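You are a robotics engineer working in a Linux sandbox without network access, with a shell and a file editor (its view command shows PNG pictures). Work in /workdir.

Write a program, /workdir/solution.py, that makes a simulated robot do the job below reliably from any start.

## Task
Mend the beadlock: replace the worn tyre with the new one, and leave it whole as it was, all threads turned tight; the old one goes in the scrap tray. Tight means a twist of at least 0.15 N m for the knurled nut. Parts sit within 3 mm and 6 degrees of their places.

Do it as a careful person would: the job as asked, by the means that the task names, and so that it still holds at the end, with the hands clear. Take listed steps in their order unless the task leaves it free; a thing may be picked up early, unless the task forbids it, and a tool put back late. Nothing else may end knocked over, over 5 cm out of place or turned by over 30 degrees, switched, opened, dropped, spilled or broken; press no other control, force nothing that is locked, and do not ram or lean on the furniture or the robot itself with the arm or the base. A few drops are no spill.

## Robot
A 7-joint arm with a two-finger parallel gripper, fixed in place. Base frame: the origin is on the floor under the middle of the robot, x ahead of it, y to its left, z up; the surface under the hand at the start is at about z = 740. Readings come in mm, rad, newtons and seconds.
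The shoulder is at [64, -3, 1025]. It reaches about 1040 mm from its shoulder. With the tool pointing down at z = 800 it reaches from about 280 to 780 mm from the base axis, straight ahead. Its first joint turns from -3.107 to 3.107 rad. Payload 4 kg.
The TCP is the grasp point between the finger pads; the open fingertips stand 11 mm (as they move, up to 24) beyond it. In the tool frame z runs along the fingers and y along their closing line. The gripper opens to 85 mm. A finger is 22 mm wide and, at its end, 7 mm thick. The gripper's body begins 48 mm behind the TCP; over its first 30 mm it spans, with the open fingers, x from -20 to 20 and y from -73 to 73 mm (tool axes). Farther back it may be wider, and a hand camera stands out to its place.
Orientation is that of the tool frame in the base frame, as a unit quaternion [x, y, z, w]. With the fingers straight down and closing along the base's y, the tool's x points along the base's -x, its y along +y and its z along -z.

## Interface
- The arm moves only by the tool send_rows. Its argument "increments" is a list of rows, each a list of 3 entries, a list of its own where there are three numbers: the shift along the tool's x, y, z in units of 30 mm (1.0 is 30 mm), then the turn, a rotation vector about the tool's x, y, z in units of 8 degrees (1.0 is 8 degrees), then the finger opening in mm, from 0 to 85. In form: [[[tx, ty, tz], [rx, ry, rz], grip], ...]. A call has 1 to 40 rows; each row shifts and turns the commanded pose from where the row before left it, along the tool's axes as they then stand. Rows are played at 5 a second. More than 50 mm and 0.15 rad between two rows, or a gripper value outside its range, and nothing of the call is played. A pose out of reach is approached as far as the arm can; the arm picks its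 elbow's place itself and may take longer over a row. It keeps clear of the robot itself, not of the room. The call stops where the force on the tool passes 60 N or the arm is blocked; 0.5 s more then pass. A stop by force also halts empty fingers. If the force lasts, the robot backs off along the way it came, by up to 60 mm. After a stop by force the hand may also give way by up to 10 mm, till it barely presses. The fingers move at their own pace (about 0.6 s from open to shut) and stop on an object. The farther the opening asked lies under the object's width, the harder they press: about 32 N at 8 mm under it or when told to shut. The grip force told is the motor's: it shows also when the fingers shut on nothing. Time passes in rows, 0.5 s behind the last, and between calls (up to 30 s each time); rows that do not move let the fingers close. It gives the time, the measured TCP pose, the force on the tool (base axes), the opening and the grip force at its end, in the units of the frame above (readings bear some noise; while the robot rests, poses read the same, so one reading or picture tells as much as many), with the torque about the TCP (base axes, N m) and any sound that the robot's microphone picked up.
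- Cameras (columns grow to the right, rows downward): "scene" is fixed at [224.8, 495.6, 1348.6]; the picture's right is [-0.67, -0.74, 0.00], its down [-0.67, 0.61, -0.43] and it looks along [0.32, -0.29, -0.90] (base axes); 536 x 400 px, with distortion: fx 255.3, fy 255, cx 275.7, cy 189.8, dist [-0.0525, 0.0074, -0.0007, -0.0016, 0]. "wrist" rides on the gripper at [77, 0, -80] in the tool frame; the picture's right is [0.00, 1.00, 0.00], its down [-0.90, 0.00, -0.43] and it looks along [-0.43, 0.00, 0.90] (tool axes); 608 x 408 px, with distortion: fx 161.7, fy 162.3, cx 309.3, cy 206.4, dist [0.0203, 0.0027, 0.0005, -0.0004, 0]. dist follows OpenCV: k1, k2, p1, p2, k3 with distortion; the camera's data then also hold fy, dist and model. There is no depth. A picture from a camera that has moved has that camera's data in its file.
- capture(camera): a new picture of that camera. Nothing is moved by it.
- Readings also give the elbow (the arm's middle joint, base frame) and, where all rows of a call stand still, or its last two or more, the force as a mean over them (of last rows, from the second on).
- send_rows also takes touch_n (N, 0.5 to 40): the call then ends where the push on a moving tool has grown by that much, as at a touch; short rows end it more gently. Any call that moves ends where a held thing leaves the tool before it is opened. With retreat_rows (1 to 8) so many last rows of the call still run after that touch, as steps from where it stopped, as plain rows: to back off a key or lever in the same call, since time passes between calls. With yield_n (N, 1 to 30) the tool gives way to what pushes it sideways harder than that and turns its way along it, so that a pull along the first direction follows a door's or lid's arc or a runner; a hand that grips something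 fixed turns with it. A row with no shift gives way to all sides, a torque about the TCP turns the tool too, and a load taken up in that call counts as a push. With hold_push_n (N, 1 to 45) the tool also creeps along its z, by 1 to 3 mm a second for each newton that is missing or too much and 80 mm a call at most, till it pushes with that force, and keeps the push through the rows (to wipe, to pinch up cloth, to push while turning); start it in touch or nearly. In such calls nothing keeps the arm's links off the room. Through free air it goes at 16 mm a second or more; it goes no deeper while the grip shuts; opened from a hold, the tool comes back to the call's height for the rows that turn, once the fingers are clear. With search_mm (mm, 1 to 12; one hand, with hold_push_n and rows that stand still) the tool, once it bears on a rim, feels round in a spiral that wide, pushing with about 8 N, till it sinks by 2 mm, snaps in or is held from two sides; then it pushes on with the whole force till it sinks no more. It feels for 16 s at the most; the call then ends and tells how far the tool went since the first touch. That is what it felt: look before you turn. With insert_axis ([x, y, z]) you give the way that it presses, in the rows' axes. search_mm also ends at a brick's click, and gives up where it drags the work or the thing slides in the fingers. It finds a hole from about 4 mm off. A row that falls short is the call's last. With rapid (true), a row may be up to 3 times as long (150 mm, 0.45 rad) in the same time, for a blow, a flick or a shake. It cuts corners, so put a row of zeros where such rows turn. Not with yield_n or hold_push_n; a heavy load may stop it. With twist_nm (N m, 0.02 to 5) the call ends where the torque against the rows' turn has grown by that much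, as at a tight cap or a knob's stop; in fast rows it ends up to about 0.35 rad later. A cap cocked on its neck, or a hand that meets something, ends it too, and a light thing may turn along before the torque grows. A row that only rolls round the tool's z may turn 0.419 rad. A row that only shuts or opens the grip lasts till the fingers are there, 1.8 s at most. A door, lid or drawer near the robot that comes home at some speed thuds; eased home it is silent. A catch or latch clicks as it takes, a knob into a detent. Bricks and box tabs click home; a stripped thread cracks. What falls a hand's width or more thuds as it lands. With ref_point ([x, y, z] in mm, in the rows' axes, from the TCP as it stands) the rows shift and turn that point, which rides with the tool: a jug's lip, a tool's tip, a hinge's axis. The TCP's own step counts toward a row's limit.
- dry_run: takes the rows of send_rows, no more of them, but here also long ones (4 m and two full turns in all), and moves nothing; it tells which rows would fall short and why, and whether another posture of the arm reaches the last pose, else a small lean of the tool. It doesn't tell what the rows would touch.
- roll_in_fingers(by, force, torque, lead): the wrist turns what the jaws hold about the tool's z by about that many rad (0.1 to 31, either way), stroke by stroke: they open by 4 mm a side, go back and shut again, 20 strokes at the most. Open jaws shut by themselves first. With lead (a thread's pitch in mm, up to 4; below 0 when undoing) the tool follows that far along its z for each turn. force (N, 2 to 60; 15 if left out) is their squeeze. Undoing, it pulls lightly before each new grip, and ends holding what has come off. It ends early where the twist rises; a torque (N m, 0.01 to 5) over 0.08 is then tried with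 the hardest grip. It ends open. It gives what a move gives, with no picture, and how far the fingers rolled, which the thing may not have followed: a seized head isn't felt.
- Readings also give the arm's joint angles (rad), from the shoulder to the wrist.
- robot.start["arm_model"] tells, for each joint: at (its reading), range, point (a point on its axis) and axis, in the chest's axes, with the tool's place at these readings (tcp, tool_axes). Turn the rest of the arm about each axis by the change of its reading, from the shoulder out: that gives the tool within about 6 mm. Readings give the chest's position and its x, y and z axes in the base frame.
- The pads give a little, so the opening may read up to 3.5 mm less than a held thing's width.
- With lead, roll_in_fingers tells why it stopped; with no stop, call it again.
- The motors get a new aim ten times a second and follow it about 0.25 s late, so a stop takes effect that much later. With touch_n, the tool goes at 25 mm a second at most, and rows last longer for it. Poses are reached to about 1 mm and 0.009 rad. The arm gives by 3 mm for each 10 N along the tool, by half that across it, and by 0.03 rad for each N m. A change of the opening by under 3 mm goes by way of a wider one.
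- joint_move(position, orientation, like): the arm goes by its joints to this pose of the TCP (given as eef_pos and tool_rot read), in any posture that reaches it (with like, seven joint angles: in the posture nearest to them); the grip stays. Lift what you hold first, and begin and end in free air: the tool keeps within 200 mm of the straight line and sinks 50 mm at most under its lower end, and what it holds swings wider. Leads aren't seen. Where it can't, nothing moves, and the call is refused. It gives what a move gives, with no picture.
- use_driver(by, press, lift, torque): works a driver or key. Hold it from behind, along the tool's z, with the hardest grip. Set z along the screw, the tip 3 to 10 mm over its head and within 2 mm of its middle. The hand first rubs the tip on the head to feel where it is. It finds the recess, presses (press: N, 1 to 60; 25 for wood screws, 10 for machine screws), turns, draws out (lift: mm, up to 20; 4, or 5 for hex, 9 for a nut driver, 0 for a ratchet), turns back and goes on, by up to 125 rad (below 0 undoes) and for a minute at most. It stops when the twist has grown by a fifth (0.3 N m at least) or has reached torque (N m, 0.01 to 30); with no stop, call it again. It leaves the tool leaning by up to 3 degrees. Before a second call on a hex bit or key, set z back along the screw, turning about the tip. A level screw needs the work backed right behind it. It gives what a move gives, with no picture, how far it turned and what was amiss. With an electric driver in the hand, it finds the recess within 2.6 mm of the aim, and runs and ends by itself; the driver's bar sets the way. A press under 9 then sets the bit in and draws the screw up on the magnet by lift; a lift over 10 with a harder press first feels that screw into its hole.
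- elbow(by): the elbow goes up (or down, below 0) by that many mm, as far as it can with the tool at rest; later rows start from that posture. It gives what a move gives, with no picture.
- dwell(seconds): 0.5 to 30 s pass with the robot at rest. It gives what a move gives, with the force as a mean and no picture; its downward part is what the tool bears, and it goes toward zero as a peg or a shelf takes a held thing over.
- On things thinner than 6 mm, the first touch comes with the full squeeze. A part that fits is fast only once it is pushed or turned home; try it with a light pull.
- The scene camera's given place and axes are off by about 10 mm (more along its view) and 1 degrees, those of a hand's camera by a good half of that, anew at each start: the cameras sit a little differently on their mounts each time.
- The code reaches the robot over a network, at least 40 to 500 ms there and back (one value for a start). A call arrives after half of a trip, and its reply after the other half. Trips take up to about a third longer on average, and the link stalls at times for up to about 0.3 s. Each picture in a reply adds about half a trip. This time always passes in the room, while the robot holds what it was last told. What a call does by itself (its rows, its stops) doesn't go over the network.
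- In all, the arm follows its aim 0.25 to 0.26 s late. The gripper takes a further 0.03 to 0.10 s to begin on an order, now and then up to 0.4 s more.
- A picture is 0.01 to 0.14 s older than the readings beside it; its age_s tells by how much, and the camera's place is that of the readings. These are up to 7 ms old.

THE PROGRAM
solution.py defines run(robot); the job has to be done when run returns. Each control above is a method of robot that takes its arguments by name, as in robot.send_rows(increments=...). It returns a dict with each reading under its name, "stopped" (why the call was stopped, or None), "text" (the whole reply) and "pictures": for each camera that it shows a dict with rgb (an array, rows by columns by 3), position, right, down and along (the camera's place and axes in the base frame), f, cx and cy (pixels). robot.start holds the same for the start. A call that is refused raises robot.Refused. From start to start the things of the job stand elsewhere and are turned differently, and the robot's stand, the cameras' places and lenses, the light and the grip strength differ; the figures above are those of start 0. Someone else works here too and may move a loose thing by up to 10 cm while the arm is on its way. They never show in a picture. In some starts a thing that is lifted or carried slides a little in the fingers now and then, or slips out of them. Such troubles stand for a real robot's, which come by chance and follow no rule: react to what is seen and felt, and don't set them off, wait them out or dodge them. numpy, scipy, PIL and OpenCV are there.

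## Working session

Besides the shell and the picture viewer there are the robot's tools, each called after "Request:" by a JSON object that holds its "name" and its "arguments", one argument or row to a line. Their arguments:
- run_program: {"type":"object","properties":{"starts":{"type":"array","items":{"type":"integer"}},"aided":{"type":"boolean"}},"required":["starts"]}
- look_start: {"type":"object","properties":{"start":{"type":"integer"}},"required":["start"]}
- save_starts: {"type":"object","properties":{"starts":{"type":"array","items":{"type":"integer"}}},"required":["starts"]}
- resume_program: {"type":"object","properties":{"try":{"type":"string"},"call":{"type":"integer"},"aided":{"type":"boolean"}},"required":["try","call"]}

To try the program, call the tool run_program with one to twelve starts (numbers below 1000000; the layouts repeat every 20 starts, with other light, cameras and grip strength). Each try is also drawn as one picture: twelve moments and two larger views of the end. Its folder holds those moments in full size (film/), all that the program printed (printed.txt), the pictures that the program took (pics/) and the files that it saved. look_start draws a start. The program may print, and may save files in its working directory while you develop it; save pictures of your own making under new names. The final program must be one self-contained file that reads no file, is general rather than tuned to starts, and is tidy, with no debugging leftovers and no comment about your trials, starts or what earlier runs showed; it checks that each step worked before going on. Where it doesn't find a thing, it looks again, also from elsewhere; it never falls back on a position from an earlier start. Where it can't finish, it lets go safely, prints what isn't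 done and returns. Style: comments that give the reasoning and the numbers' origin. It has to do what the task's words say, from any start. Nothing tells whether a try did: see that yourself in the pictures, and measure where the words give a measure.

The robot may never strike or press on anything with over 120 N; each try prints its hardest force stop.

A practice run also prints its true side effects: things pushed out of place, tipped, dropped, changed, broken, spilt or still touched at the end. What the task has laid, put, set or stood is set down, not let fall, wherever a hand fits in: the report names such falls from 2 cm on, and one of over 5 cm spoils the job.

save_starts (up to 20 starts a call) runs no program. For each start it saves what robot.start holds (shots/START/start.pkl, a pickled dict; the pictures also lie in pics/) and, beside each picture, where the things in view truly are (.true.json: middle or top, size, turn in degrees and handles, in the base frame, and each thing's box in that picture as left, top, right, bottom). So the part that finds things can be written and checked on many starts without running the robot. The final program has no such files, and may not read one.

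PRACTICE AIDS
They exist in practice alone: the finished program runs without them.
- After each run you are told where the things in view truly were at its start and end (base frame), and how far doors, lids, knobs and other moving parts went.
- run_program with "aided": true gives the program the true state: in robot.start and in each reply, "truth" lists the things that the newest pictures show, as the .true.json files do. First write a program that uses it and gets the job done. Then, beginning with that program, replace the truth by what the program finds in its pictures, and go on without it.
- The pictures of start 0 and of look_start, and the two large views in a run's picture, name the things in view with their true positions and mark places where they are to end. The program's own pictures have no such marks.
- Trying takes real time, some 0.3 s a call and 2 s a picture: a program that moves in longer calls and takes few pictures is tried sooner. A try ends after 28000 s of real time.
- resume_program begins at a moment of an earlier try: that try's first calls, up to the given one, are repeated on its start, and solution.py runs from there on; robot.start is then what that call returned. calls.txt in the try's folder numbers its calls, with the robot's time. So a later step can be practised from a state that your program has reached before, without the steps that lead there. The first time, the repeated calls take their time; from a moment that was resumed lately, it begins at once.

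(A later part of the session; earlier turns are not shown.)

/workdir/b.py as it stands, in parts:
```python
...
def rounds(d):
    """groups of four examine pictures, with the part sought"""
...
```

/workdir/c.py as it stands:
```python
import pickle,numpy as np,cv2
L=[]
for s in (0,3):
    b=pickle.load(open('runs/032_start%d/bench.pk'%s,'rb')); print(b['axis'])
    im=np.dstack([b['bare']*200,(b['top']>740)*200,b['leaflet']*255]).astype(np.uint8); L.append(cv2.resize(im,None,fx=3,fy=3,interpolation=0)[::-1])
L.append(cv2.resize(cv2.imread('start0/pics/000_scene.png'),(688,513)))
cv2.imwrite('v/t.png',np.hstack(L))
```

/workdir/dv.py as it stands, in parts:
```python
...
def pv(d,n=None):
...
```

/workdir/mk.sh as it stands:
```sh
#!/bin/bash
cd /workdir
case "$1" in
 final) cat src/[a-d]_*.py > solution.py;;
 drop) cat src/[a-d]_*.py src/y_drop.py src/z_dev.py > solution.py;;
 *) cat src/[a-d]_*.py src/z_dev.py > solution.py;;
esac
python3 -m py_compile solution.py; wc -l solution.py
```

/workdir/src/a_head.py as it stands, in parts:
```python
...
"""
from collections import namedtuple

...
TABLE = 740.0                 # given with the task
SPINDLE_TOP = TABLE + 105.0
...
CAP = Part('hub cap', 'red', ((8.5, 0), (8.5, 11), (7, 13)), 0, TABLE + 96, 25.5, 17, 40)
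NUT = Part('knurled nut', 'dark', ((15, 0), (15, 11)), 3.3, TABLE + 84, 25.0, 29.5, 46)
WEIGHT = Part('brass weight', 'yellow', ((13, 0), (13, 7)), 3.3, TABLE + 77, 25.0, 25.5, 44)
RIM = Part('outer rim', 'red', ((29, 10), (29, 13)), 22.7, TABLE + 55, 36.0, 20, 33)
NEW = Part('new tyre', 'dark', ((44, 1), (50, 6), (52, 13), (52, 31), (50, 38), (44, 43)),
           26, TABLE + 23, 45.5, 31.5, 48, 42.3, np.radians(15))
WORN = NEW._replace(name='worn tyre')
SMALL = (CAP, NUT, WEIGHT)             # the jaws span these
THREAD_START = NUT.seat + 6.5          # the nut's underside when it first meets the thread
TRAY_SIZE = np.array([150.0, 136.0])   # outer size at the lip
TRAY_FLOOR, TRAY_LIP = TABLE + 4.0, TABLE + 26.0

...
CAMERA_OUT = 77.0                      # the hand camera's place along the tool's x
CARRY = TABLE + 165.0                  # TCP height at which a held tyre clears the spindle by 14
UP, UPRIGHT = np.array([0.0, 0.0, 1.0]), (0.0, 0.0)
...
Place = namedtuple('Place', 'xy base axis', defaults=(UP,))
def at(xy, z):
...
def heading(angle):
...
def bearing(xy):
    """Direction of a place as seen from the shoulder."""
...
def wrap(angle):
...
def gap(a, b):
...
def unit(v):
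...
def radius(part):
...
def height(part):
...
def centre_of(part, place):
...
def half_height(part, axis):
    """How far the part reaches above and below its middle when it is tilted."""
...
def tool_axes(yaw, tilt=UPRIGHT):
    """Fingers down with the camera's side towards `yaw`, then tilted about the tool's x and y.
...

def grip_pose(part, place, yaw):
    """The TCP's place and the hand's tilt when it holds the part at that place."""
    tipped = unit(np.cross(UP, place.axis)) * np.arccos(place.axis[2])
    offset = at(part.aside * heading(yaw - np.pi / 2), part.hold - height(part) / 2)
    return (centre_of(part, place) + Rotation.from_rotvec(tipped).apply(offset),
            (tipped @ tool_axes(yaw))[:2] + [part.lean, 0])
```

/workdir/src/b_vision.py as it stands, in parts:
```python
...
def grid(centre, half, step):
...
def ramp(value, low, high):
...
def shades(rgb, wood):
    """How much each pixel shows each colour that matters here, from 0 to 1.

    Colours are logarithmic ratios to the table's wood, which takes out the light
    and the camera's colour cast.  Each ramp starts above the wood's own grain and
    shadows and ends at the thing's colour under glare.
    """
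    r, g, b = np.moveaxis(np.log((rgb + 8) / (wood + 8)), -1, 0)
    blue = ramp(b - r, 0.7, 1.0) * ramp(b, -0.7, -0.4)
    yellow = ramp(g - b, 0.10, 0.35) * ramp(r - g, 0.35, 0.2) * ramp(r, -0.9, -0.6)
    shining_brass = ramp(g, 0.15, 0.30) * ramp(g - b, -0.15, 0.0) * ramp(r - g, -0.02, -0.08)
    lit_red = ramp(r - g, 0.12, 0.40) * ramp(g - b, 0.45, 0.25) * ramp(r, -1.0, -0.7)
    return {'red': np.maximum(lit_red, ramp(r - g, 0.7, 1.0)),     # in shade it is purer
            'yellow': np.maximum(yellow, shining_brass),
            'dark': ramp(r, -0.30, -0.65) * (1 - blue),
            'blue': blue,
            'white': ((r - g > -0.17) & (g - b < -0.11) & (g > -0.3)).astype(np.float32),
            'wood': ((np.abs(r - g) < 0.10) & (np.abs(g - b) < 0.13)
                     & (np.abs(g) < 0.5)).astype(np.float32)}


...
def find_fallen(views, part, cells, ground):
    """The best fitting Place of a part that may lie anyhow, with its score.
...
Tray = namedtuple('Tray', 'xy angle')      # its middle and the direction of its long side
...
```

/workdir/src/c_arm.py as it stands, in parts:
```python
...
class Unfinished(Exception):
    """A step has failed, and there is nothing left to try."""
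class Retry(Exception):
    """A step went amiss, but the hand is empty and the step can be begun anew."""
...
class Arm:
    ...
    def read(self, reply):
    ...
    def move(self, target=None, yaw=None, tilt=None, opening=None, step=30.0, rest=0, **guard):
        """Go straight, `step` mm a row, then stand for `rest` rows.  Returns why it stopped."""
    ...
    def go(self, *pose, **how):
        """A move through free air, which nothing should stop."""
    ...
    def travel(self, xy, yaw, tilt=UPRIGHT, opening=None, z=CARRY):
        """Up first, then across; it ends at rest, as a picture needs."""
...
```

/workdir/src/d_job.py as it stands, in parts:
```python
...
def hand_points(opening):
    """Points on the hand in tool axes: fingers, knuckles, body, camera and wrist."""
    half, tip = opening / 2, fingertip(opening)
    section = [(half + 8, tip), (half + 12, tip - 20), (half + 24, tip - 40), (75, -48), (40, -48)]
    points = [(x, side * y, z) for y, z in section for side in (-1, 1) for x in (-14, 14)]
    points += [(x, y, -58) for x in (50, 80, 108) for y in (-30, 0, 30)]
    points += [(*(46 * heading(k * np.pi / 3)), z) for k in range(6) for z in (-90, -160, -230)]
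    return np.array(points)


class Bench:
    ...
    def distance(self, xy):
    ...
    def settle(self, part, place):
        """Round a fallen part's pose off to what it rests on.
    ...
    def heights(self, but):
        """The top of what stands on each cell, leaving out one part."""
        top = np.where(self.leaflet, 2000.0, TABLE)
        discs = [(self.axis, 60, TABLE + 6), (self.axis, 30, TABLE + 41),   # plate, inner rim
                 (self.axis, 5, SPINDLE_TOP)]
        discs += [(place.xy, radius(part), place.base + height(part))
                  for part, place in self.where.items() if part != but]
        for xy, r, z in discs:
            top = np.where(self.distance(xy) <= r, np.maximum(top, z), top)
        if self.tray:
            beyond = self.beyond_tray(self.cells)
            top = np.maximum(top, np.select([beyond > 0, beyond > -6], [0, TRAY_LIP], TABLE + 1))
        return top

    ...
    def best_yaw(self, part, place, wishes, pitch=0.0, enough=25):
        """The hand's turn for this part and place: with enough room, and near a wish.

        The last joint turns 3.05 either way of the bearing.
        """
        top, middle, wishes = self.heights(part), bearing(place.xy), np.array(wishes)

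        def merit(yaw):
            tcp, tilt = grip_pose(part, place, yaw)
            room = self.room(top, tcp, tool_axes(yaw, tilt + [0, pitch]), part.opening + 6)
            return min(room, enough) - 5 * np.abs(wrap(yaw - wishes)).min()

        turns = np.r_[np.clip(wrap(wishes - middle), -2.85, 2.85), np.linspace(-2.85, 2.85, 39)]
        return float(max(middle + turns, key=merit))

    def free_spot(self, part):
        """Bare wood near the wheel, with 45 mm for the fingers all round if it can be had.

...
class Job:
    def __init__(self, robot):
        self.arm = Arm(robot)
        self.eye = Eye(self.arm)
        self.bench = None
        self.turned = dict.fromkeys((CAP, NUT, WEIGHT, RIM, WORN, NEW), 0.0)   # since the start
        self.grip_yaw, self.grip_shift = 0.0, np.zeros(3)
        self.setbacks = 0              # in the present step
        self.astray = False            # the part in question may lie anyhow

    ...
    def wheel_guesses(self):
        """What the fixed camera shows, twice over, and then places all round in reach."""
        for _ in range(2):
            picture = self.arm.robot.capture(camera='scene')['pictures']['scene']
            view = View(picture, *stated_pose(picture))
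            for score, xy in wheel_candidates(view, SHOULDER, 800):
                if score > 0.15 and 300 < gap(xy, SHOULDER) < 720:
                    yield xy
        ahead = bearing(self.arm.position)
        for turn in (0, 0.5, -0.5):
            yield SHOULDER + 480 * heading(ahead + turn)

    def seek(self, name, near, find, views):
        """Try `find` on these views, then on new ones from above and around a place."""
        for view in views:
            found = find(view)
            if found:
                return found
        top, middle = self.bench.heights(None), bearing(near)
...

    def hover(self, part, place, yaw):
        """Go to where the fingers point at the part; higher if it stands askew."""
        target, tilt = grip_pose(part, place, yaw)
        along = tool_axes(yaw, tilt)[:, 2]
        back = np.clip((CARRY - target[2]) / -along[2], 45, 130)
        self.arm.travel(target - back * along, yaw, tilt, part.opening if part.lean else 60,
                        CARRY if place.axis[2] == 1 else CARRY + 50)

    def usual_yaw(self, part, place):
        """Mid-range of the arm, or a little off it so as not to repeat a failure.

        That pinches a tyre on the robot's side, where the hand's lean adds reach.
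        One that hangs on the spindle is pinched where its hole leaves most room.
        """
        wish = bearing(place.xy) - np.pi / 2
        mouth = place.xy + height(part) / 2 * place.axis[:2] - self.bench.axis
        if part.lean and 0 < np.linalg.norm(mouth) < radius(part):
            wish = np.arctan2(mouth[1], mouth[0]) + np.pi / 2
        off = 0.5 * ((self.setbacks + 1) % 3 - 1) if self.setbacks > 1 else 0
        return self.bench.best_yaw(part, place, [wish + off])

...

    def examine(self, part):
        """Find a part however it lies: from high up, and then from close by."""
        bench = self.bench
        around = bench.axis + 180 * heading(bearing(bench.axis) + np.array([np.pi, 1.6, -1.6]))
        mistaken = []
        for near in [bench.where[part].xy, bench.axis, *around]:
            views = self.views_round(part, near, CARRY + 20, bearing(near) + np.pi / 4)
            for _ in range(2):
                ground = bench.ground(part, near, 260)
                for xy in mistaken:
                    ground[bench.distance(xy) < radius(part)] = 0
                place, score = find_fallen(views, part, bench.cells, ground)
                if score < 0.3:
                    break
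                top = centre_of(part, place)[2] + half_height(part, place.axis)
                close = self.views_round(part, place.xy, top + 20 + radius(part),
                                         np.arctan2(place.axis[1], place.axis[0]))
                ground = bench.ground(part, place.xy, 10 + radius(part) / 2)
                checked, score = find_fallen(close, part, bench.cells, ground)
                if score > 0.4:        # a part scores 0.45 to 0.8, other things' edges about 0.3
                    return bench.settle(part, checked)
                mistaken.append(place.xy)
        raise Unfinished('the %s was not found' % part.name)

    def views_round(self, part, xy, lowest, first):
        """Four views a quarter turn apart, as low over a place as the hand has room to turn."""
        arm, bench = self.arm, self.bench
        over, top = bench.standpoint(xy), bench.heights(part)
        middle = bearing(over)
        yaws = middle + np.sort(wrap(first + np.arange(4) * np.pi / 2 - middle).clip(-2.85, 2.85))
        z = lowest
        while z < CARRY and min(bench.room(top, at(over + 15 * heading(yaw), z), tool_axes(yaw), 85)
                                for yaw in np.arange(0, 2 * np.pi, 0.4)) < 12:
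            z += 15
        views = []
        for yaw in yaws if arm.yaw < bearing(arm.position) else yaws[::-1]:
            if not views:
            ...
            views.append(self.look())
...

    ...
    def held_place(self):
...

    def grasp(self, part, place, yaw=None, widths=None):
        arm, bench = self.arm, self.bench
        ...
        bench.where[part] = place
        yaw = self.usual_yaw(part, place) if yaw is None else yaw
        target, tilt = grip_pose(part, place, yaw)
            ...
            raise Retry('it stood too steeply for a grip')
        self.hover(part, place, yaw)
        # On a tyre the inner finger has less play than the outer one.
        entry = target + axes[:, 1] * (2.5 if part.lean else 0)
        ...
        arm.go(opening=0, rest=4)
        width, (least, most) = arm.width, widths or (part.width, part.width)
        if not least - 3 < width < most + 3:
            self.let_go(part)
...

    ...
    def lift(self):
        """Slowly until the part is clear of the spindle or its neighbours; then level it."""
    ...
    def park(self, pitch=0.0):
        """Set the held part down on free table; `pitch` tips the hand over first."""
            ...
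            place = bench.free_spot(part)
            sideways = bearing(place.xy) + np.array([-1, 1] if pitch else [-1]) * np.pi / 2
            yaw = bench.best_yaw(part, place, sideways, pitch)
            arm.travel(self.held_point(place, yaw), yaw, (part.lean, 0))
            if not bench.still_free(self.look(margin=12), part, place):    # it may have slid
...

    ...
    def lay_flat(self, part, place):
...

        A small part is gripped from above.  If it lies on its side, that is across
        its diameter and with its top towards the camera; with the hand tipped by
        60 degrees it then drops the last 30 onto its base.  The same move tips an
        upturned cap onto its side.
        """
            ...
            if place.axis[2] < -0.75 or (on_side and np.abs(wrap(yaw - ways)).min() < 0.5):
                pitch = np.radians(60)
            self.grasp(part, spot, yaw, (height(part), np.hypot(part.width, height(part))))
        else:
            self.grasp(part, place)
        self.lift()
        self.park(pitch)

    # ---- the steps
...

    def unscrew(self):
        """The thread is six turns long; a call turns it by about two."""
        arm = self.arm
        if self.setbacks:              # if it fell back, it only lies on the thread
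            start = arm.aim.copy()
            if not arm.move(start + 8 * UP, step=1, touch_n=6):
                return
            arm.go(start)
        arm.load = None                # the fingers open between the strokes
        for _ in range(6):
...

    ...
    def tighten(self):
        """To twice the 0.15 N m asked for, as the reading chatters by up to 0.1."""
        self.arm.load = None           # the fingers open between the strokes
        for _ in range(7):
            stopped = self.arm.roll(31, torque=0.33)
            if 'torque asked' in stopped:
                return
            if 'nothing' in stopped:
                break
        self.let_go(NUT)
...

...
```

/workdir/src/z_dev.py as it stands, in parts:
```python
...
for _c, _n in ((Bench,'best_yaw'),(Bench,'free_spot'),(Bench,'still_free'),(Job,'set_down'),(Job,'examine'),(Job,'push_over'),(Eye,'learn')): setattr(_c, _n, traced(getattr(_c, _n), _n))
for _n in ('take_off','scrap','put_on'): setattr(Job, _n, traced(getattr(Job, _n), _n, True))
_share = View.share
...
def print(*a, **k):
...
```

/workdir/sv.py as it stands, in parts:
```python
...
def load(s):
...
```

```bash
cd /workdir; python3 - <<'EOF'
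def sub(f,a,b):
    s=open(f).read(); assert s.count(a)==1,(f,a,s.count(a)); open(f,'w').write(s.replace(a,b))
H,V,A,J='src/a_head.py','src/b_vision.py','src/c_arm.py','src/d_job.py'
sub(H,'''WORN = NEW._replace(name='worn tyre')
''','''WORN = NEW._replace(name='worn tyre')
# Upside down, the rim stands on its hub and shows its bare barrel, which the jaws span.
UPTURNED_RIM = RIM._replace(colour='metal', outline=((29, 9), (29, 12), (25.5, 22)), hole=3.3,
                            width=51, opening=70)
''')
sub(H,'''CARRY = TABLE + 165.0 ''','''TIP_BACK, TIP_OVER = np.radians([-50, 70])     # any farther, camera or wrist meet the table
CARRY = TABLE + 165.0 ''')
sub(H,'''def grip_pose(part, place, yaw):
    """The TCP's place and the hand's tilt when it holds the part at that place."""
    tipped = unit(np.cross(UP, place.axis)) * np.arccos(place.axis[2])
    offset = at(part.aside * heading(yaw - np.pi / 2), part.hold - height(part) / 2)
    return (centre_of(part, place) + Rotation.from_rotvec(tipped).apply(offset),
            (tipped @ tool_axes(yaw))[:2] + [part.lean, 0])
''','''def grip_pose(part, place, yaw, pitch=0.0):
    """The TCP's place and the hand's tilt when it holds the part at that place.

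    With the hand tipped by `pitch`, the pads' lowest corners stay over the part's middle.
    """
    tipped = unit(np.cross(UP, place.axis)) * np.arccos(place.axis[2])
    offset = at(part.aside * heading(yaw - np.pi / 2) - 14 * np.sin(pitch) * heading(yaw),
                part.hold - height(part) / 2)
    return (centre_of(part, place) + Rotation.from_rotvec(tipped).apply(offset),
            (tipped @ tool_axes(yaw))[:2] + [part.lean, pitch])


def hover_point(tcp, axes):
    """Back along the fingers to carrying height; a hand that is tilted far needs more."""
    back = np.clip((CARRY - tcp[2]) / -axes[2, 2], 45, 130)
    return at(tcp - back * axes[:, 2], CARRY if axes[2, 2] < -0.96 else CARRY + 40)
''')
sub(V,'''    return {'red': np.maximum(lit_red, ramp(r - g, 0.7, 1.0)),     # in shade it is purer
''','''    red = np.maximum(lit_red, ramp(r - g, 0.7, 1.0))               # in shade it is purer
    return {'red': red,
            'metal': np.maximum(red, ramp(b - r, 0.1, 0.3) * ramp(b, -0.45, -0.2) * (1 - blue)),
''')
sub(J,'''for side in (-1, 1) for x in (-14, 14)]''','''for side in (-1, 1) for x in (-14, 0, 14)]''')
sub(J,'''(46 * heading(k * np.pi / 3)), z) for k in range(6) for z in (-90, -160, -230)]''','''(53 * heading(k * np.pi / 3)), z) for k in range(6) for z in (-83, -160, -230)]''')
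sub(J,'''(self.axis, 5, SPINDLE_TOP)]''','''(self.axis, 3, SPINDLE_TOP)]''')
sub(J,'''        top, middle, wishes = self.heights(part), bearing(place.xy), np.array(wishes)

        def merit(yaw):
            tcp, tilt = grip_pose(part, place, yaw)
            room = self.room(top, tcp, tool_axes(yaw, tilt + [0, pitch]), part.opening + 6)
            return min(room, enough) - 5 * np.abs(wrap(yaw - wishes)).min()
''','''        top, middle, wishes = self.heights(part), bearing(place.xy), np.array(wishes)
        if pitch:                      # the hand lies low, so things unknown count too
            top = np.maximum(top, np.where(self.bare, TABLE, TABLE + 30))
        top[top < place.base + 4] = TABLE              # what it lies on isn't in the way

        def merit(yaw):
            tcp, tilt = grip_pose(part, place, yaw, pitch)
            axes = tool_axes(yaw, tilt)
            room = min(self.room(top, point, axes, part.opening + 4)
                       for point in (tcp, hover_point(tcp, axes)))
            return min(room, enough) - 20 * (room < 3) - 5 * np.abs(wrap(yaw - wishes)).min()
''')
sub(J,'''    def hover(self, part, place, yaw):
        """Go to where the fingers point at the part; higher if it stands askew."""
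        target, tilt = grip_pose(part, place, yaw)
        along = tool_axes(yaw, tilt)[:, 2]
        back = np.clip((CARRY - target[2]) / -along[2], 45, 130)
        self.arm.travel(target - back * along, yaw, tilt, part.opening if part.lean else 60,
                        CARRY if place.axis[2] == 1 else CARRY + 50)
''','''    def hover(self, part, place, yaw, pitch=0.0):
        """Go to where the fingers point at the part."""
        target, tilt = grip_pose(part, place, yaw, pitch)
        point = hover_point(target, tool_axes(yaw, tilt))
        self.arm.travel(point, yaw, tilt, part.opening if part.lean else 60, point[2])
''')
sub(J,'''            for _ in range(2):
                ground = bench.ground(part, near, 260)
                for xy in mistaken:
                    ground[bench.distance(xy) < radius(part)] = 0
                place, score = find_fallen(views, part, bench.cells, ground)
                if score < 0.3:
                    break
                top = centre_of(part, place)[2] + half_height(part, place.axis)
                close = self.views_round(part, place.xy, top + 20 + radius(part),
                                         np.arctan2(place.axis[1], place.axis[0]))
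                ground = bench.ground(part, place.xy, 10 + radius(part) / 2)
                checked, score = find_fallen(close, part, bench.cells, ground)
                if score > 0.4:        # a part scores 0.45 to 0.8, other things' edges about 0.3
                    return bench.settle(part, checked)
                mistaken.append(place.xy)
        raise''','''            for shape in (part, UPTURNED_RIM if part == RIM else part):
                ground = bench.ground(part, near, 260)
                for xy in mistaken[shape]:
                    ground[bench.distance(xy) < radius(part)] = 0
                place, score = find_fallen(views, shape, bench.cells, ground)
                if score < 0.3:
                    continue
                top = centre_of(shape, place)[2] + half_height(shape, place.axis)
                close = self.views_round(part, place.xy, top + 20 + radius(part),
                                         np.arctan2(place.axis[1], place.axis[0]))
                ground = bench.ground(part, place.xy, 10 + radius(part) / 2)
                for side, sign in ((part, 1), (shape, -1))[:1 + (shape != part)]:
                    checked, score = find_fallen(close, side, bench.cells, ground)
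                    if score > 0.4:    # a part scores 0.45 to 0.8, other things' edges about 0.3
                        checked = bench.settle(part, checked)
                        return checked._replace(axis=sign * checked.axis)
                mistaken[shape].append(place.xy)
        raise''')
sub(J,'''        mistaken = []
''','''        mistaken = {part: [], UPTURNED_RIM: [bench.axis]}          # there the inner rim shows
''')
sub(J,'''    def grasp(self, part, place, yaw=None, widths=None):''','''    def grasp(self, part, place, yaw=None, pitch=0.0, widths=None):''')
sub(J,'''        target, tilt = grip_pose(part, place, yaw)
        axes = tool_axes(yaw, tilt)
        in_reach = bench.room(bench.heights(part), target, axes, part.opening) >= 0''','''        target, tilt = grip_pose(part, place, yaw, pitch)
        axes = tool_axes(yaw, tilt)
        in_reach = bench.room(bench.heights(part), hover_point(target, axes), axes, 85) >= 0''')
sub(J,'''        self.hover(part, place, yaw)
        # On a tyre''','''        self.hover(part, place, yaw, pitch)
        # On a tyre''')
sub(J,'''        width, (least, most) = arm.width, widths or (part.width, part.width)
        if not least - 3 < width < most + 3:''','''        # A tyre that can give way turns square to the jaws, and reads 5 mm less.
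        width, (least, most) = arm.width, widths or (part.width - 5 * bool(part.lean), part.width)
        if not least - 3 < width < most + 3:''')
sub(J,'''            sideways = bearing(place.xy) + np.array([-1, 1] if pitch else [-1]) * np.pi / 2
            yaw = bench.best_yaw(part, place, sideways, pitch)
''','''            yaw = self.usual_yaw(part, place, pitch)
''')
sub(J,'''    def usual_yaw(self, part, place):''','''    def usual_yaw(self, part, place, pitch=0.0):''')
sub(J,'''        return self.bench.best_yaw(part, place, [wish + off])''','''        return self.bench.best_yaw(part, place, wish + off + np.pi * np.arange(1 + bool(pitch)), pitch)''')
sub(J,'''        yaw = self.usual_yaw(part, place) if yaw is None else yaw''','''        yaw = self.usual_yaw(part, place, pitch) if yaw is None else yaw''')
sub(J,'''with the hand tipped by
        60 degrees it then drops the last 30 onto its base.''','''with the hand tipped by
        70 degrees it then drops the last 20 onto its base.''')
sub(J,'''                pitch = np.radians(60)
            self.grasp(part, spot, yaw, (height(part), np.hypot(part.width, height(part))))
        else:
            self.grasp(part, place)
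        self.lift()
        self.park(pitch)
''','''                pitch = TIP_OVER
            self.grasp(part, spot, yaw, widths=(height(part), np.hypot(part.width, height(part))))
        elif place.axis[2] < 0:
            return self.right_the_rim(place)
        else:
            self.grasp(part, place)
        self.lift()
        self.park(pitch)

    def right_the_rim(self, place):
        where = self.bench.where
        where[UPTURNED_RIM] = where.pop(RIM)
        try:
            self.grasp(UPTURNED_RIM, place._replace(axis=-place.axis), widths=(51, 58))
            self.turn_over()
        finally:
            where[RIM] = where.pop(UPTURNED_RIM)

    def turn_over(self):
        """Set the held part down in the open, and take it anew with the hand tipped back.

        Tipped over the other way, it has turned by 120 degrees.  From 110 on, the
        nut and the rim fall onto their other face.
        """
        part, width = self.arm.load, self.arm.load_width
        self.lift()
        self.park()
        self.grasp(part, self.bench.where[part], pitch=TIP_BACK, widths=(width - 7, width + 7))
        self.lift()
        self.park(TIP_OVER)
''')
sub(J,'''        self.turned = dict.fromkeys((CAP, NUT, WEIGHT, RIM, WORN, NEW), 0.0)   # since the start''','''        self.turned = defaultdict(float)               # by part, since the start''')
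sub(H,'import namedtuple','import defaultdict, namedtuple')
sub(J,'''    def unscrew(self):
        """The thread is six turns long; a call turns it by about two."""
        arm = self.arm
        if self.setbacks:              # if it fell back, it only lies on the thread
            start = arm.aim.copy()
            if not arm.move(start + 8 * UP, step=1, touch_n=6):
                return
            arm.go(start)
''','''    def comes_loose(self):
        """A light pull tells whether the held nut is on its thread."""
        arm, start = self.arm, self.arm.aim.copy()
        if arm.move(start + 8 * UP, step=1, touch_n=6):
            arm.go(start)
            return False
        return True

    def unscrew(self):
        """The thread is six turns long; a call turns it by about two."""
        arm = self.arm
        if self.setbacks and self.comes_loose():       # it has fallen back onto the thread
            return
''')
sub(J,'''        """To twice the 0.15 N m asked for, as the reading chatters by up to 0.1."""
''','''        """To twice the 0.15 N m asked for, as the reading chatters by up to 0.1.

        The nut's faces look alike, but the wrong way up it slides past the thread.
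        """
        if self.held_place().base < NUT.seat + 3 and self.comes_loose():
            self.turn_over()
            raise Retry('it was upside down')
''')
EOF
cat > d.py <<'EOF'
from c import *
def two(a):
    d,pics,shape=a; V=[pv(d,n) for n in pics]; b=B(d,pics[-1]); t=b.T['outer rim']; near=np.mean([v.position[:2] for v in V],0)
    g=b.ground(RIM,near,260); o=''
    for sh in shape:
        if sh!=RIM: g[b.distance(b.axis)<29]=0
        pl,sc=find_fallen(V,sh,b.cells,g); c=centre_of(sh,pl)+(4.5*pl.axis if sh==RIM else 0)
        o+='| %-14s t%3.0f %.2f '%(np.round(c-t['centre']).astype(int),np.degrees(np.arccos(pl.axis[2])),sc)
    return '%s %d r%3d t%3d d%3d h%3d'%(d[4:],pics[0],gap(t['centre'],b.axis),t['tilt'],gap(near,t['centre']),V[0].position[2]-t['centre'][2])+o
if __name__=='__main__':
    cv2.setNumThreads(1); C=[]
    for s in (3,6,7,2):
        d='032_start%d'%s; R=[r for r in rounds(d) if r[0]=='outer rim'][-5:]; C+=[(d,r[1],(RIM,UPTURNED_RIM,UPTURNED_RIM._replace(hole=23))) for r in R[:4]]
    with Pool(2) as P: print('\n'.join(P.map(two,C)))
EOF
cp /dev/stdin c.py <<'EOF'
from b import *
import time
from multiprocessing import Pool
class B(Bench):
    def __init__(s,d,V):
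        b=pickle.load(open('runs/%s/bench.pk'%d,'rb')); s.axis=b['axis']; s.bare=b['bare']; s.leaflet=b['leaflet']; s.cells=grid(s.axis,340,4.0)
        T={}
        for f in sorted(glob.glob('runs/%s/p*.pkl'%d)):
            if int(f[-7:-4])<=V: T.update({t['name']:t for t in pickle.load(open(f,'rb'))['truth'] if 'centre' in t})
        s.T=T; t=T['scrap tray']; s.tray=Tray(np.array(t['centre'][:2],float),np.radians(t['yaw']))
        s.where={p:Place(np.array(T[TN[p]]['centre'][:2],float),T[TN[p]]['centre'][2]-(11 if p==RIM else height(p)/2)) for p in TN}
EOF
OMP_NUM_THREADS=1 python3 d.py
```

```text
start3 248 r 84 t180 d 84 h262| [ -7 -94  24]  t 79 0.13 | [0 0 0]        t  1 0.46 | [-1  0 -1]     t 34 0.36 
start3 257 r 84 t180 d 84 h261| [ -7 -83  24]  t 55 0.13 | [ 0  0 -1]     t  1 0.47 | [-1  0 -1]     t 35 0.36 
start3 266 r 84 t180 d251 h262| [ -8   5 -13]  t 41 0.17 | [-3  9 15]     t 47 0.40 | [-1  0  0]     t  5 0.31 
start3 275 r 84 t180 d144 h263| [ 0  0 -7]     t 14 0.16 | [-1  0  0]     t  4 0.53 | [-1  0  1]     t  7 0.43 
start6 138 r141 t180 d141 h248| [0 0 0]        t  2 0.27 | [ 0 -1  0]     t  3 0.64 | [ 0 -1 -1]     t  5 0.50 
start6 147 r141 t180 d214 h245| [ 0  0 -3]     t  4 0.35 | [0 0 0]        t  2 0.62 | [0 0 0]        t  3 0.49 
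start6 156 r141 t180 d  4 h124| [0 0 2]        t  3 0.24 | [0 0 1]        t  1 0.62 | [0 0 1]        t  2 0.52 
start6 166 r141 t180 d304 h248| [-41  19  21]  t 42 0.25 | [-219  234   17] t 68 0.29 | [-360  -93   13] t 88 0.28 
start7 256 r 75 t180 d 49 h249| [ 71 -68   1]  t 56 0.13 | [0 0 0]        t  2 0.47 | [ 0  0 -1]     t 35 0.33 
start7 265 r 75 t180 d 75 h249| [ 47 -62  -2]  t 54 0.13 | [0 0 1]        t  2 0.43 | [ 0  0 -1]     t 13 0.31 
start7 274 r 75 t180 d116 h251| [ 1  0 -2]     t  6 0.24 | [1 0 1]        t  3 0.62 | [1 0 0]        t  5 0.47 
start7 283 r 75 t180 d141 h249| [ 1  0 -1]     t  3 0.17 | [1 0 1]        t  2 0.53 | [0 0 1]        t  7 0.38 
start2 259 r 98 t  0 d  2 h165| [1 0 0]        t  0 0.53 | [0 0 0]        t  2 0.54 | [ 0  0 -3]     t  8 0.39 
start2 379 r137 t  0 d  2 h257| [0 0 0]        t  1 0.41 | [0 0 0]        t  1 0.55 | [ 0  0 -4]     t 13 0.39 
start2 388 r196 t  0 d 58 h135| [0 0 1]        t  1 0.53 | [ 0 -1  1]     t  2 0.55 | [ 0  0 -2]     t 12 0.37 
start2 398 r196 t  0 d195 h256| [0 0 0]        t  2 0.53 | [0 0 0]        t 11 0.55 | [ 0  0 -2]     t 10 0.40 
```

```bash
cd /workdir; python3 - <<'EOF'
def sub(f,a,b):
    s=open(f).read(); assert s.count(a)==1,(f,a,s.count(a)); open(f,'w').write(s.replace(a,b))
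J='src/d_job.py'
s=open(J).read(); a=s.index('    def examine('); b=s.index('    def views_round(')
open(J,'w').write(s[:a]+'''    def examine(self, part):
        """Find a part however it lies: from high up, and then from close by."""
        bench = self.bench
        shapes = (RIM, UPTURNED_RIM) if part == RIM else (part,)
        around = bench.axis + 180 * heading(bearing(bench.axis) + np.array([np.pi, 1.6, -1.6]))
        mistaken = []
        for near in [bench.where[part].xy, bench.axis, *around]:
            views = self.views_round(part, near, CARRY + 20, bearing(near) + np.pi / 4)
            for sought in (shapes[0], shapes[-1]):
                ground = bench.ground(part, near, 260)
                for xy in mistaken:
                    ground[bench.distance(xy) < radius(part)] = 0
                rough, score = find_fallen(views, sought, bench.cells, ground)
                if score < 0.3:
                    continue
                top = centre_of(sought, rough)[2] + half_height(sought, rough.axis)
                close = self.views_round(part, rough.xy, top + 20 + radius(part),
                                         np.arctan2(rough.axis[1], rough.axis[0]))
                ground = bench.ground(part, rough.xy, 10 + radius(part) / 2)
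                for shape in shapes:
                    place, score = find_fallen(close, shape, bench.cells, ground)
                    if score > 0.4:    # a part scores 0.45 to 0.8, other things' edges about 0.3
                        place = bench.settle(part, place)
                        return place if shape == part else place._replace(axis=-place.axis)
                mistaken.append(rough.xy)
        raise Unfinished('the %s was not found' % part.name)

'''+s[b:])
EOF
sed -e 's/if sh!=RIM: g\[b.distance(b.axis)<29\]=0/g[b.distance(b.axis)>30]=0/; s/,UPTURNED_RIM._replace(hole=23)//; s/R\[:4\]/R[:2]/' d.py > e.py; OMP_NUM_THREADS=1 python3 e.py
```

```text
start3 248 r 84 t180 d 84 h262| [-70   9 126]  t 80 0.04 | [-88   4  42]  t 42 0.27 
start3 257 r 84 t180 d 84 h261| [-61  -5  95]  t 86 0.05 | [-79   3  36]  t 90 0.28 
start6 138 r141 t180 d141 h248| [-116   71   85] t 90 0.05 | [-108   87   39] t 41 0.26 
start6 147 r141 t180 d214 h245| [-117  103   50] t 89 0.06 | [-122   76   59] t 85 0.31 
start7 256 r 75 t180 d 49 h249| [48 24 96]     t 70 0.04 | [55 51 36]     t 45 0.24 
start7 265 r 75 t180 d 75 h249| [50 31 92]     t 90 0.05 | [58 52 36]     t 85 0.25 
start2 259 r 98 t  0 d  2 h165| [-40  56  89]  t 64 0.09 | [-59  72  74]  t 89 0.27 
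start2 379 r137 t  0 d  2 h257| [-82 112  76]  t 77 0.02 | [-80 109  38]  t 41 0.27 
```

```bash
cd /workdir; sed -i "s/for _n in ('take_off','scrap','put_on')/for _n in ('take_off','scrap','put_on','turn_over')/" src/z_dev.py; ./mk.sh drop
```

```text
1589 solution.py
```

Request:
{"name": "run_program", "arguments": {
  "starts": [0,1,3,5,6,7],
  "aided": true
}}

```text
start 0: the program ran to its end; ended at 168 s after 74 calls; force stops 0; side effects: ty cap on the floor; picture: runs/034_start0/film.png
truly, at the start (base frame, mm): inner rim middle [330.0, 517.0, 772.0], turned 0.0 degrees; new tyre middle [197.0, 461.0, 762.0], turned 83.0 degrees; outer rim middle [330.0, 517.0, 806.0], turned 0.0 degrees; knurled nut middle [330.0, 517.0, 830.0], turned 0.0 degrees; hub cap middle [330.0, 517.0, 842.0], turned 0.0 degrees; worn tyre middle [330.0, 517.0, 785.0], turned 0.0 degrees; scrap tray top [503.0, 573.0, 744.0], turned 35.0 degrees
truly, at the end (base frame, mm): inner rim middle [330.0, 517.0, 772.0], turned 0.0 degrees; new tyre middle [197.0, 461.0, 762.0], turned 83.0 degrees; outer rim middle [330.0, 517.0, 806.0], turned 0.0 degrees; brass hub weight middle [330.0, 517.0, 820.0], turned 0.0 degrees; knurled nut middle [330.0, 517.0, 830.0], turned 0.0 degrees; worn tyre middle [330.0, 517.0, 785.0], turned 0.0 degrees; scrap tray top [503.0, 573.0, 744.0], turned 35.0 degrees; scrap tray middle [503.0, 573.0, 753.0], turned 35.0 degrees; thumb nut middle [707.0, 497.0, 748.0], turned 0.0 degrees; sand ladder middle [720.0, 433.0, 752.0], turned 0.0 degrees; sand ladder middle [720.0, 371.0, 752.0], turned 0.0 degrees; ladder rest middle [720.0, 402.0, 745.0], turned 0.0 degrees; green jerry can middle [694.0, 567.0, 764.0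], turned -7.0 degrees; thumb nut middle [765.0, 497.0, 748.0], turned 0.0 degrees; red jerry can middle [760.0, 560.0, 764.0], turned 4.0 degrees; blue jerry can middle [760.0, 617.0, 764.0], turned 9.0 degrees
Stopped: the hub cap was not found.  Not done: take off the hub cap, take off the knurled nut, take off the brass weight, take off the outer rim, put the worn tyre in the scrap tray, put on the new tyre, put on the outer rim, put on the brass weight, put on the knurled nut, put on the hub cap.

start 1: the program ran to its end; ended at 1465 s after 533 calls; force stops 0; side effects: none; picture: runs/034_start1/film.png
truly, at the start (base frame, mm): inner rim middle [417.0, -430.0, 772.0], turned -90.0 degrees; new tyre middle [455.0, -267.0, 762.0], turned 5.0 degrees; outer rim middle [417.0, -430.0, 806.0], turned -90.0 degrees; knurled nut middle [417.0, -430.0, 830.0], turned -90.0 degrees; hub cap middle [417.0, -430.0, 842.0], turned -90.0 degrees; worn tyre middle [417.0, -430.0, 785.0], turned -90.0 degrees; scrap tray top [474.0, -613.0, 744.0], turned -55.0 degrees
truly, at the end (base frame, mm): inner rim middle [417.0, -430.0, 772.0], turned -81.0 degrees; new tyre middle [417.0, -429.0, 785.0], turned -1.0 degrees; outer rim middle [417.0, -430.0, 806.0], turned -82.0 degrees; knurled nut middle [417.0, -430.0, 829.0], turned 85.0 degrees; hub cap middle [417.0, -430.0, 842.0], turned -43.0 degrees; worn tyre middle [475.0, -618.0, 766.0], turned -42.0 degrees; scrap tray top [472.0, -613.0, 744.0], turned -55.0 degrees; scrap tray middle [472.0, -613.0, 753.0], turned -55.0 degrees; leaflet middle [705.0, -442.0, 873.0], turned -92.0 degrees; green jerry can middle [467.0, -794.0, 764.0], turned -97.0 degrees; thumb nut middle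 [397.0, -807.0, 748.0], turned -90.0 degrees; sand ladder middle [333.0, -820.0, 752.0], turned -90.0 degrees
knurled nut: it lies badly; laying it flat
brass weight: it lies badly; laying it flat
hub cap: it lies badly; laying it flat
The new tyre is on, the wheel is whole and tight, the worn tyre is in the tray.

start 3: the program ran to its end; ended at 225 s after 117 calls; force stops 0; side effects: none; picture: runs/034_start3/film.png
truly, at the start (base frame, mm): inner rim middle [417.0, -330.0, 772.0], turned -90.0 degrees; new tyre middle [472.0, -186.0, 762.0], turned -95.0 degrees; outer rim middle [417.0, -330.0, 806.0], turned -90.0 degrees; brass hub weight middle [417.0, -330.0, 820.0], turned -90.0 degrees; knurled nut middle [417.0, -330.0, 830.0], turned -90.0 degrees; hub cap middle [417.0, -330.0, 842.0], turned -90.0 degrees; worn tyre middle [417.0, -330.0, 785.0], turned -90.0 degrees; scrap tray top [359.0, -487.0, 744.0], turned -96.0 degrees; red fuse middle [509.0, 179.0, 756.0], turned -90.0 degrees; narrow terminal plug middle [565.0, 183.0, 758.0], turned -90.0 degrees; relay middle [619.0, 187.0, 761.0], turned -90.0 degrees; fuse holder middle [567.0, 217.0, 747.0], turned -90.0 degrees; blue fuse middle [509.0, 255.0, 756.0], turned -90.0 degrees; wide terminal plug middle [565.0, 243.0, 758.0], turned -90.0 degrees; radio module middle [619.0, 245.0, 754.0], turned -90.0 degrees
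truly, at the end (base frame, mm): inner rim middle [417.0, -330.0, 772.0], turned -91.0 degrees; new tyre middle [472.0, -186.0, 762.0], turned -95.0 degrees; outer rim middle [417.0, -330.0, 806.0], turned -91.0 degrees; knurled nut middle [417.0, -330.0, 830.0], turned -90.0 degrees; hub cap middle [294.0, -341.0, 746.0], turned 15.0 degrees; worn tyre middle [417.0, -330.0, 785.0], turned -91.0 degrees; scrap tray top [359.0, -487.0, 744.0], turned -96.0 degrees; scrap tray middle [359.0, -487.0, 753.0], turned -96.0 degrees; thumb nut middle [397.0, -707.0, 748.0], turned -90.0 degrees; sand ladder middle [333.0, -720.0, 752.0], turned -90.0 degrees; sand ladder middle [271.0, -720.0, 752.0], turned -90.0 degrees; green jerry can middle [467.0, -694.0, 764.0], turned -97.0 degrees; ladder rest middle [302.0, -720.0, 745.0], turned -90.0 degrees; leaflet middle [745.0, -390.0, 873.0], turned -100.0 degrees
hub cap: it lies badly; laying it flat
hub cap: it lies badly; laying it flat
Stopped: the arm was out of reach.  Not done: take off the hub cap, take off the knurled nut, take off the brass weight, take off the outer rim, put the worn tyre in the scrap tray, put on the new tyre, put on the outer rim, put on the brass weight, put on the knurled nut, put on the hub cap.

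start 5: the program ran to its end; ended at 751 s after 248 calls; force stops 0; side effects: ty tyre on the floor; picture: runs/034_start5/film.png
truly, at the start (base frame, mm): new tyre middle [278.0, 477.0, 762.0], turned 26.0 degrees; outer rim middle [430.0, 517.0, 806.0], turned 0.0 degrees; brass hub weight middle [430.0, 517.0, 820.0], turned 0.0 degrees; knurled nut middle [430.0, 517.0, 830.0], turned 0.0 degrees; hub cap middle [430.0, 517.0, 842.0], turned 0.0 degrees; worn tyre middle [430.0, 517.0, 785.0], turned 0.0 degrees; scrap tray top [594.0, 423.0, 744.0], turned 5.0 degrees
truly, at the end (base frame, mm): inner rim middle [430.0, 517.0, 772.0], turned 0.0 degrees; outer rim middle [351.0, 373.0, 751.0], turned -1.0 degrees; brass hub weight middle [430.0, 413.0, 743.0], turned -113.0 degrees; knurled nut middle [326.0, 576.0, 745.0], turned -122.0 degrees; hub cap middle [441.0, 386.0, 746.0], turned -24.0 degrees; worn tyre middle [596.0, 422.0, 766.0], turned -12.0 degrees; scrap tray top [596.0, 424.0, 744.0], turned 5.0 degrees; scrap tray middle [596.0, 424.0, 753.0], turned 5.0 degrees; sand ladder middle [820.0, 433.0, 752.0], turned 0.0 degrees; sand ladder middle [820.0, 371.0, 752.0], turned 0.0 degrees; thumb nut middle [807.0, 497.0, 748.0], turned 0.0 degrees; ladder rest middle [820.0, 402.0, 745.0], turned 0.0 degrees; green jerry can middle [794.0, 567.0, 764.0], turned -7.0 degrees; thumb nut middle [865.0, 497.0, 748.0], turned 0.0 degrees; red jerry can middle [860.0, 560.0, 764.0], turned 4.0 degrees; leaflet middle [475.0, 791.0, 873.0], turned -3.0 degrees
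Stopped: the new tyre was not found.  Not done: put on the new tyre, put on the outer rim, put on the brass weight, put on the knurled nut, put on the hub cap.

start 6: the program ran to its end; ended at 774 s after 263 calls; force stops 0; side effects: ty outer on the floor; picture: runs/034_start6/film.png
truly, at the start (base frame, mm): inner rim middle [330.0, 467.0, 772.0], turned 0.0 degrees; new tyre middle [201.0, 462.0, 762.0], turned 179.0 degrees; outer rim middle [330.0, 467.0, 806.0], turned 0.0 degrees; knurled nut middle [330.0, 467.0, 830.0], turned 0.0 degrees; hub cap middle [330.0, 467.0, 842.0], turned 0.0 degrees; worn tyre middle [330.0, 467.0, 785.0], turned 0.0 degrees; scrap tray top [526.0, 480.0, 744.0], turned 14.0 degrees; leaflet middle [391.0, 701.0, 873.0], turned -6.0 degrees
truly, at the end (base frame, mm): inner rim middle [330.0, 467.0, 772.0], turned 0.0 degrees; new tyre middle [201.0, 462.0, 762.0], turned 179.0 degrees; brass hub weight middle [398.0, 367.0, 743.0], turned 17.0 degrees; knurled nut middle [257.0, 366.0, 745.0], turned -160.0 degrees; hub cap middle [330.0, 347.0, 746.0], turned 52.0 degrees; worn tyre middle [330.0, 467.0, 785.0], turned 0.0 degrees; scrap tray top [526.0, 480.0, 744.0], turned 14.0 degrees; scrap tray middle [526.0, 480.0, 753.0], turned 14.0 degrees; leaflet middle [391.0, 701.0, 873.0], turned -6.0 degrees; green jerry can middle [694.0, 517.0, 764.0], turned -7.0 degrees; thumb nut middle [707.0, 447.0, 748.0], turned 0.0 degrees; sand ladder middle [720.0, 383.0, 752.0], turned 0.0 degrees; ladder rest middle [720.0, 352.0, 745.0], turned 0.0 degrees; sand ladder middle [720.0, 321.0, 752.0], turned 0.0 degrees; red jerry can middle [760.0, 510.0, 764.0], turned 4.0 degrees
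hub cap: it lies badly; laying it flat
Stopped: the outer rim was not found.  Not done: take off the outer rim, put the worn tyre in the scrap tray, put on the new tyre, put on the outer rim, put on the brass weight, put on the knurled nut, put on the hub cap.

start 7: the program ran to its end; ended at 1635 s after 619 calls; force stops 0; side effects: none; picture: runs/034_start7/film.png
truly, at the start (base frame, mm): inner rim middle [330.0, 567.0, 772.0], turned 0.0 degrees; new tyre middle [119.0, 613.0, 762.0], turned 69.0 degrees; outer rim middle [330.0, 567.0, 806.0], turned 0.0 degrees; knurled nut middle [330.0, 567.0, 830.0], turned 0.0 degrees; hub cap middle [330.0, 567.0, 842.0], turned 0.0 degrees; worn tyre middle [330.0, 567.0, 785.0], turned 0.0 degrees; scrap tray top [527.0, 577.0, 744.0], turned 13.0 degrees
truly, at the end (base frame, mm): inner rim middle [330.0, 567.0, 772.0], turned 3.0 degrees; new tyre middle [330.0, 566.0, 785.0], turned 102.0 degrees; outer rim middle [331.0, 567.0, 806.0], turned 0.0 degrees; knurled nut middle [330.0, 567.0, 829.0], turned 80.0 degrees; hub cap middle [330.0, 567.0, 842.0], turned -89.0 degrees; worn tyre middle [530.0, 577.0, 766.0], turned -12.0 degrees; scrap tray top [527.0, 578.0, 744.0], turned 13.0 degrees; scrap tray middle [527.0, 578.0, 753.0], turned 13.0 degrees; leaflet middle [336.0, 837.0, 873.0], turned -4.0 degrees; green jerry can middle [694.0, 617.0, 764.0], turned -7.0 degrees; thumb nut middle [707.0, 547.0, 748.0], turned 0.0 degrees; sand ladder middle [720.0, 483.0, 752.0], turned 0.0 degrees
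hub cap: it lies badly; laying it flat
hub cap: it lies badly; laying it flat
hub cap: it lies badly; laying it flat
hub cap: it lies badly; laying it flat
hub cap: it lies badly; laying it flat
The new tyre is on, the wheel is whole and tight, the worn tyre is in the tray.
```

```bash
cd /workdir; python3 rv.py 034 '*' 40 | grep -v "lies badly" | awk '!/ t0 \| \([-0-9.,]*;740.0\)/' | cut -c1-130
```

```text
== 034_start0
  72 cap true [135, -172, 8] r716 t90 | 328.1,495.8;801.6 tilt 81 az -12 0.23x 0.23x 0.20x 0.20x 0.22x 0.22x 0.25x 0.25x h0.02/0.2
  72 Stopped: the hub cap was not found.  
== 034_start1
  132 wgt true [343, -484, 743] r92 t180 | (343.1,-484.5;740.0) 0.60 0.61 
  205 worn true [476, -549, 788] r133 t0 | (476.2,-548.6;765.7) 0.54x 0.51 
  355 wgt true [404, -410, 811] r24 t179 | (403.5,-410.8;808.2) 0.55 0.50 
  479 cap true [220, -511, 748] r213 t90 | (220.1,-511.6;743.9 tilt 93 az 9) 0.72 0.66 h0.40/-0.12
  533 The new tyre is on, the wheel is whole and tight, the worn tyre is in the tray.
== 034_start3
  45 cap true [433, -356, 814] r30 t1 | (433.2,-357.0;809.5 tilt 68 az -102) 0.49 0.45 h-0.29/0.27
  88 cap true [305, -346, 748] r113 t90 | (305.4,-346.3;742.5 tilt 90 az -99) 0.69 0.64 h0.20/0.04
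  114 Stopped: the arm was out of reach.  
== 034_start5
  81 wgt true [430, 517, 820] r0 t0 | (430.1,516.7;820.1) 0.56 0.47 
  139 rim true [430, 517, 806] r0 t0 | (430.1,516.7;795.3) 0.69 0.67 
  246 new true [278, 371, 22] r211 t180 | 394.9,279.4;772.2 tilt 89 az -66 0.24x 0.24x 0.26x 0.26x 0.28x 0.28x 0.17x 0.17x 
  246 Stopped: the new tyre was not found.  
== 034_start6
  45 cap true [330, 435, 814] r32 t1 | (330.0,434.9;809.1) 0.63 0.55 h-0.06/0.27
  159 wgt true [330, 467, 820] r0 t0 | (329.9,466.6;820.0) 0.54 0.42 
  261 rim true [968, -11, 11] r797 t0 | 362.1,593.7;757.7 tilt 52 az 60 0.14x 0.31x 0.13x 0.23x 0.13x 0.25x 0.12x 0.26x 
  261 Stopped: the outer rim was not found.  
== 034_start7
  202 worn true [330, 567, 785] r0 t0 | (330.5,567.0;763.2) 0.54 0.52 
  293 new true [219, 537, 766] r115 t6 | (218.8,536.9;740.0) 0.60 0.51 
  429 cap true [388, 504, 748] r85 t85 | (388.5,503.7;743.2 tilt 94 az -56) 0.64 0.68 h0.59/0.26
  465 cap true [341, 449, 746] r118 t180 | (341.3,448.8;743.3 tilt 178 az -33) 0.68 0.66 h0.73/0.27
  501 cap true [346, 450, 748] r118 t90 | (346.9,450.0;743.0 tilt 87 az 5) 0.75 0.72 h0.16/0.26
  529 cap true [349, 450, 748] r118 t90 | (349.3,450.2;743.3 tilt 90 az 131) 0.76 0.72 h0.09/0.28
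  582 hub cap: it did not snap on
  601 cap true [330, 567, 842] r0 t0 | (330.5,567.0;837.4) 0.75 0.66 h-0.03/0.27
  619 The new tyre is on, the wheel is whole and tight, the worn tyre is in the tray.
```

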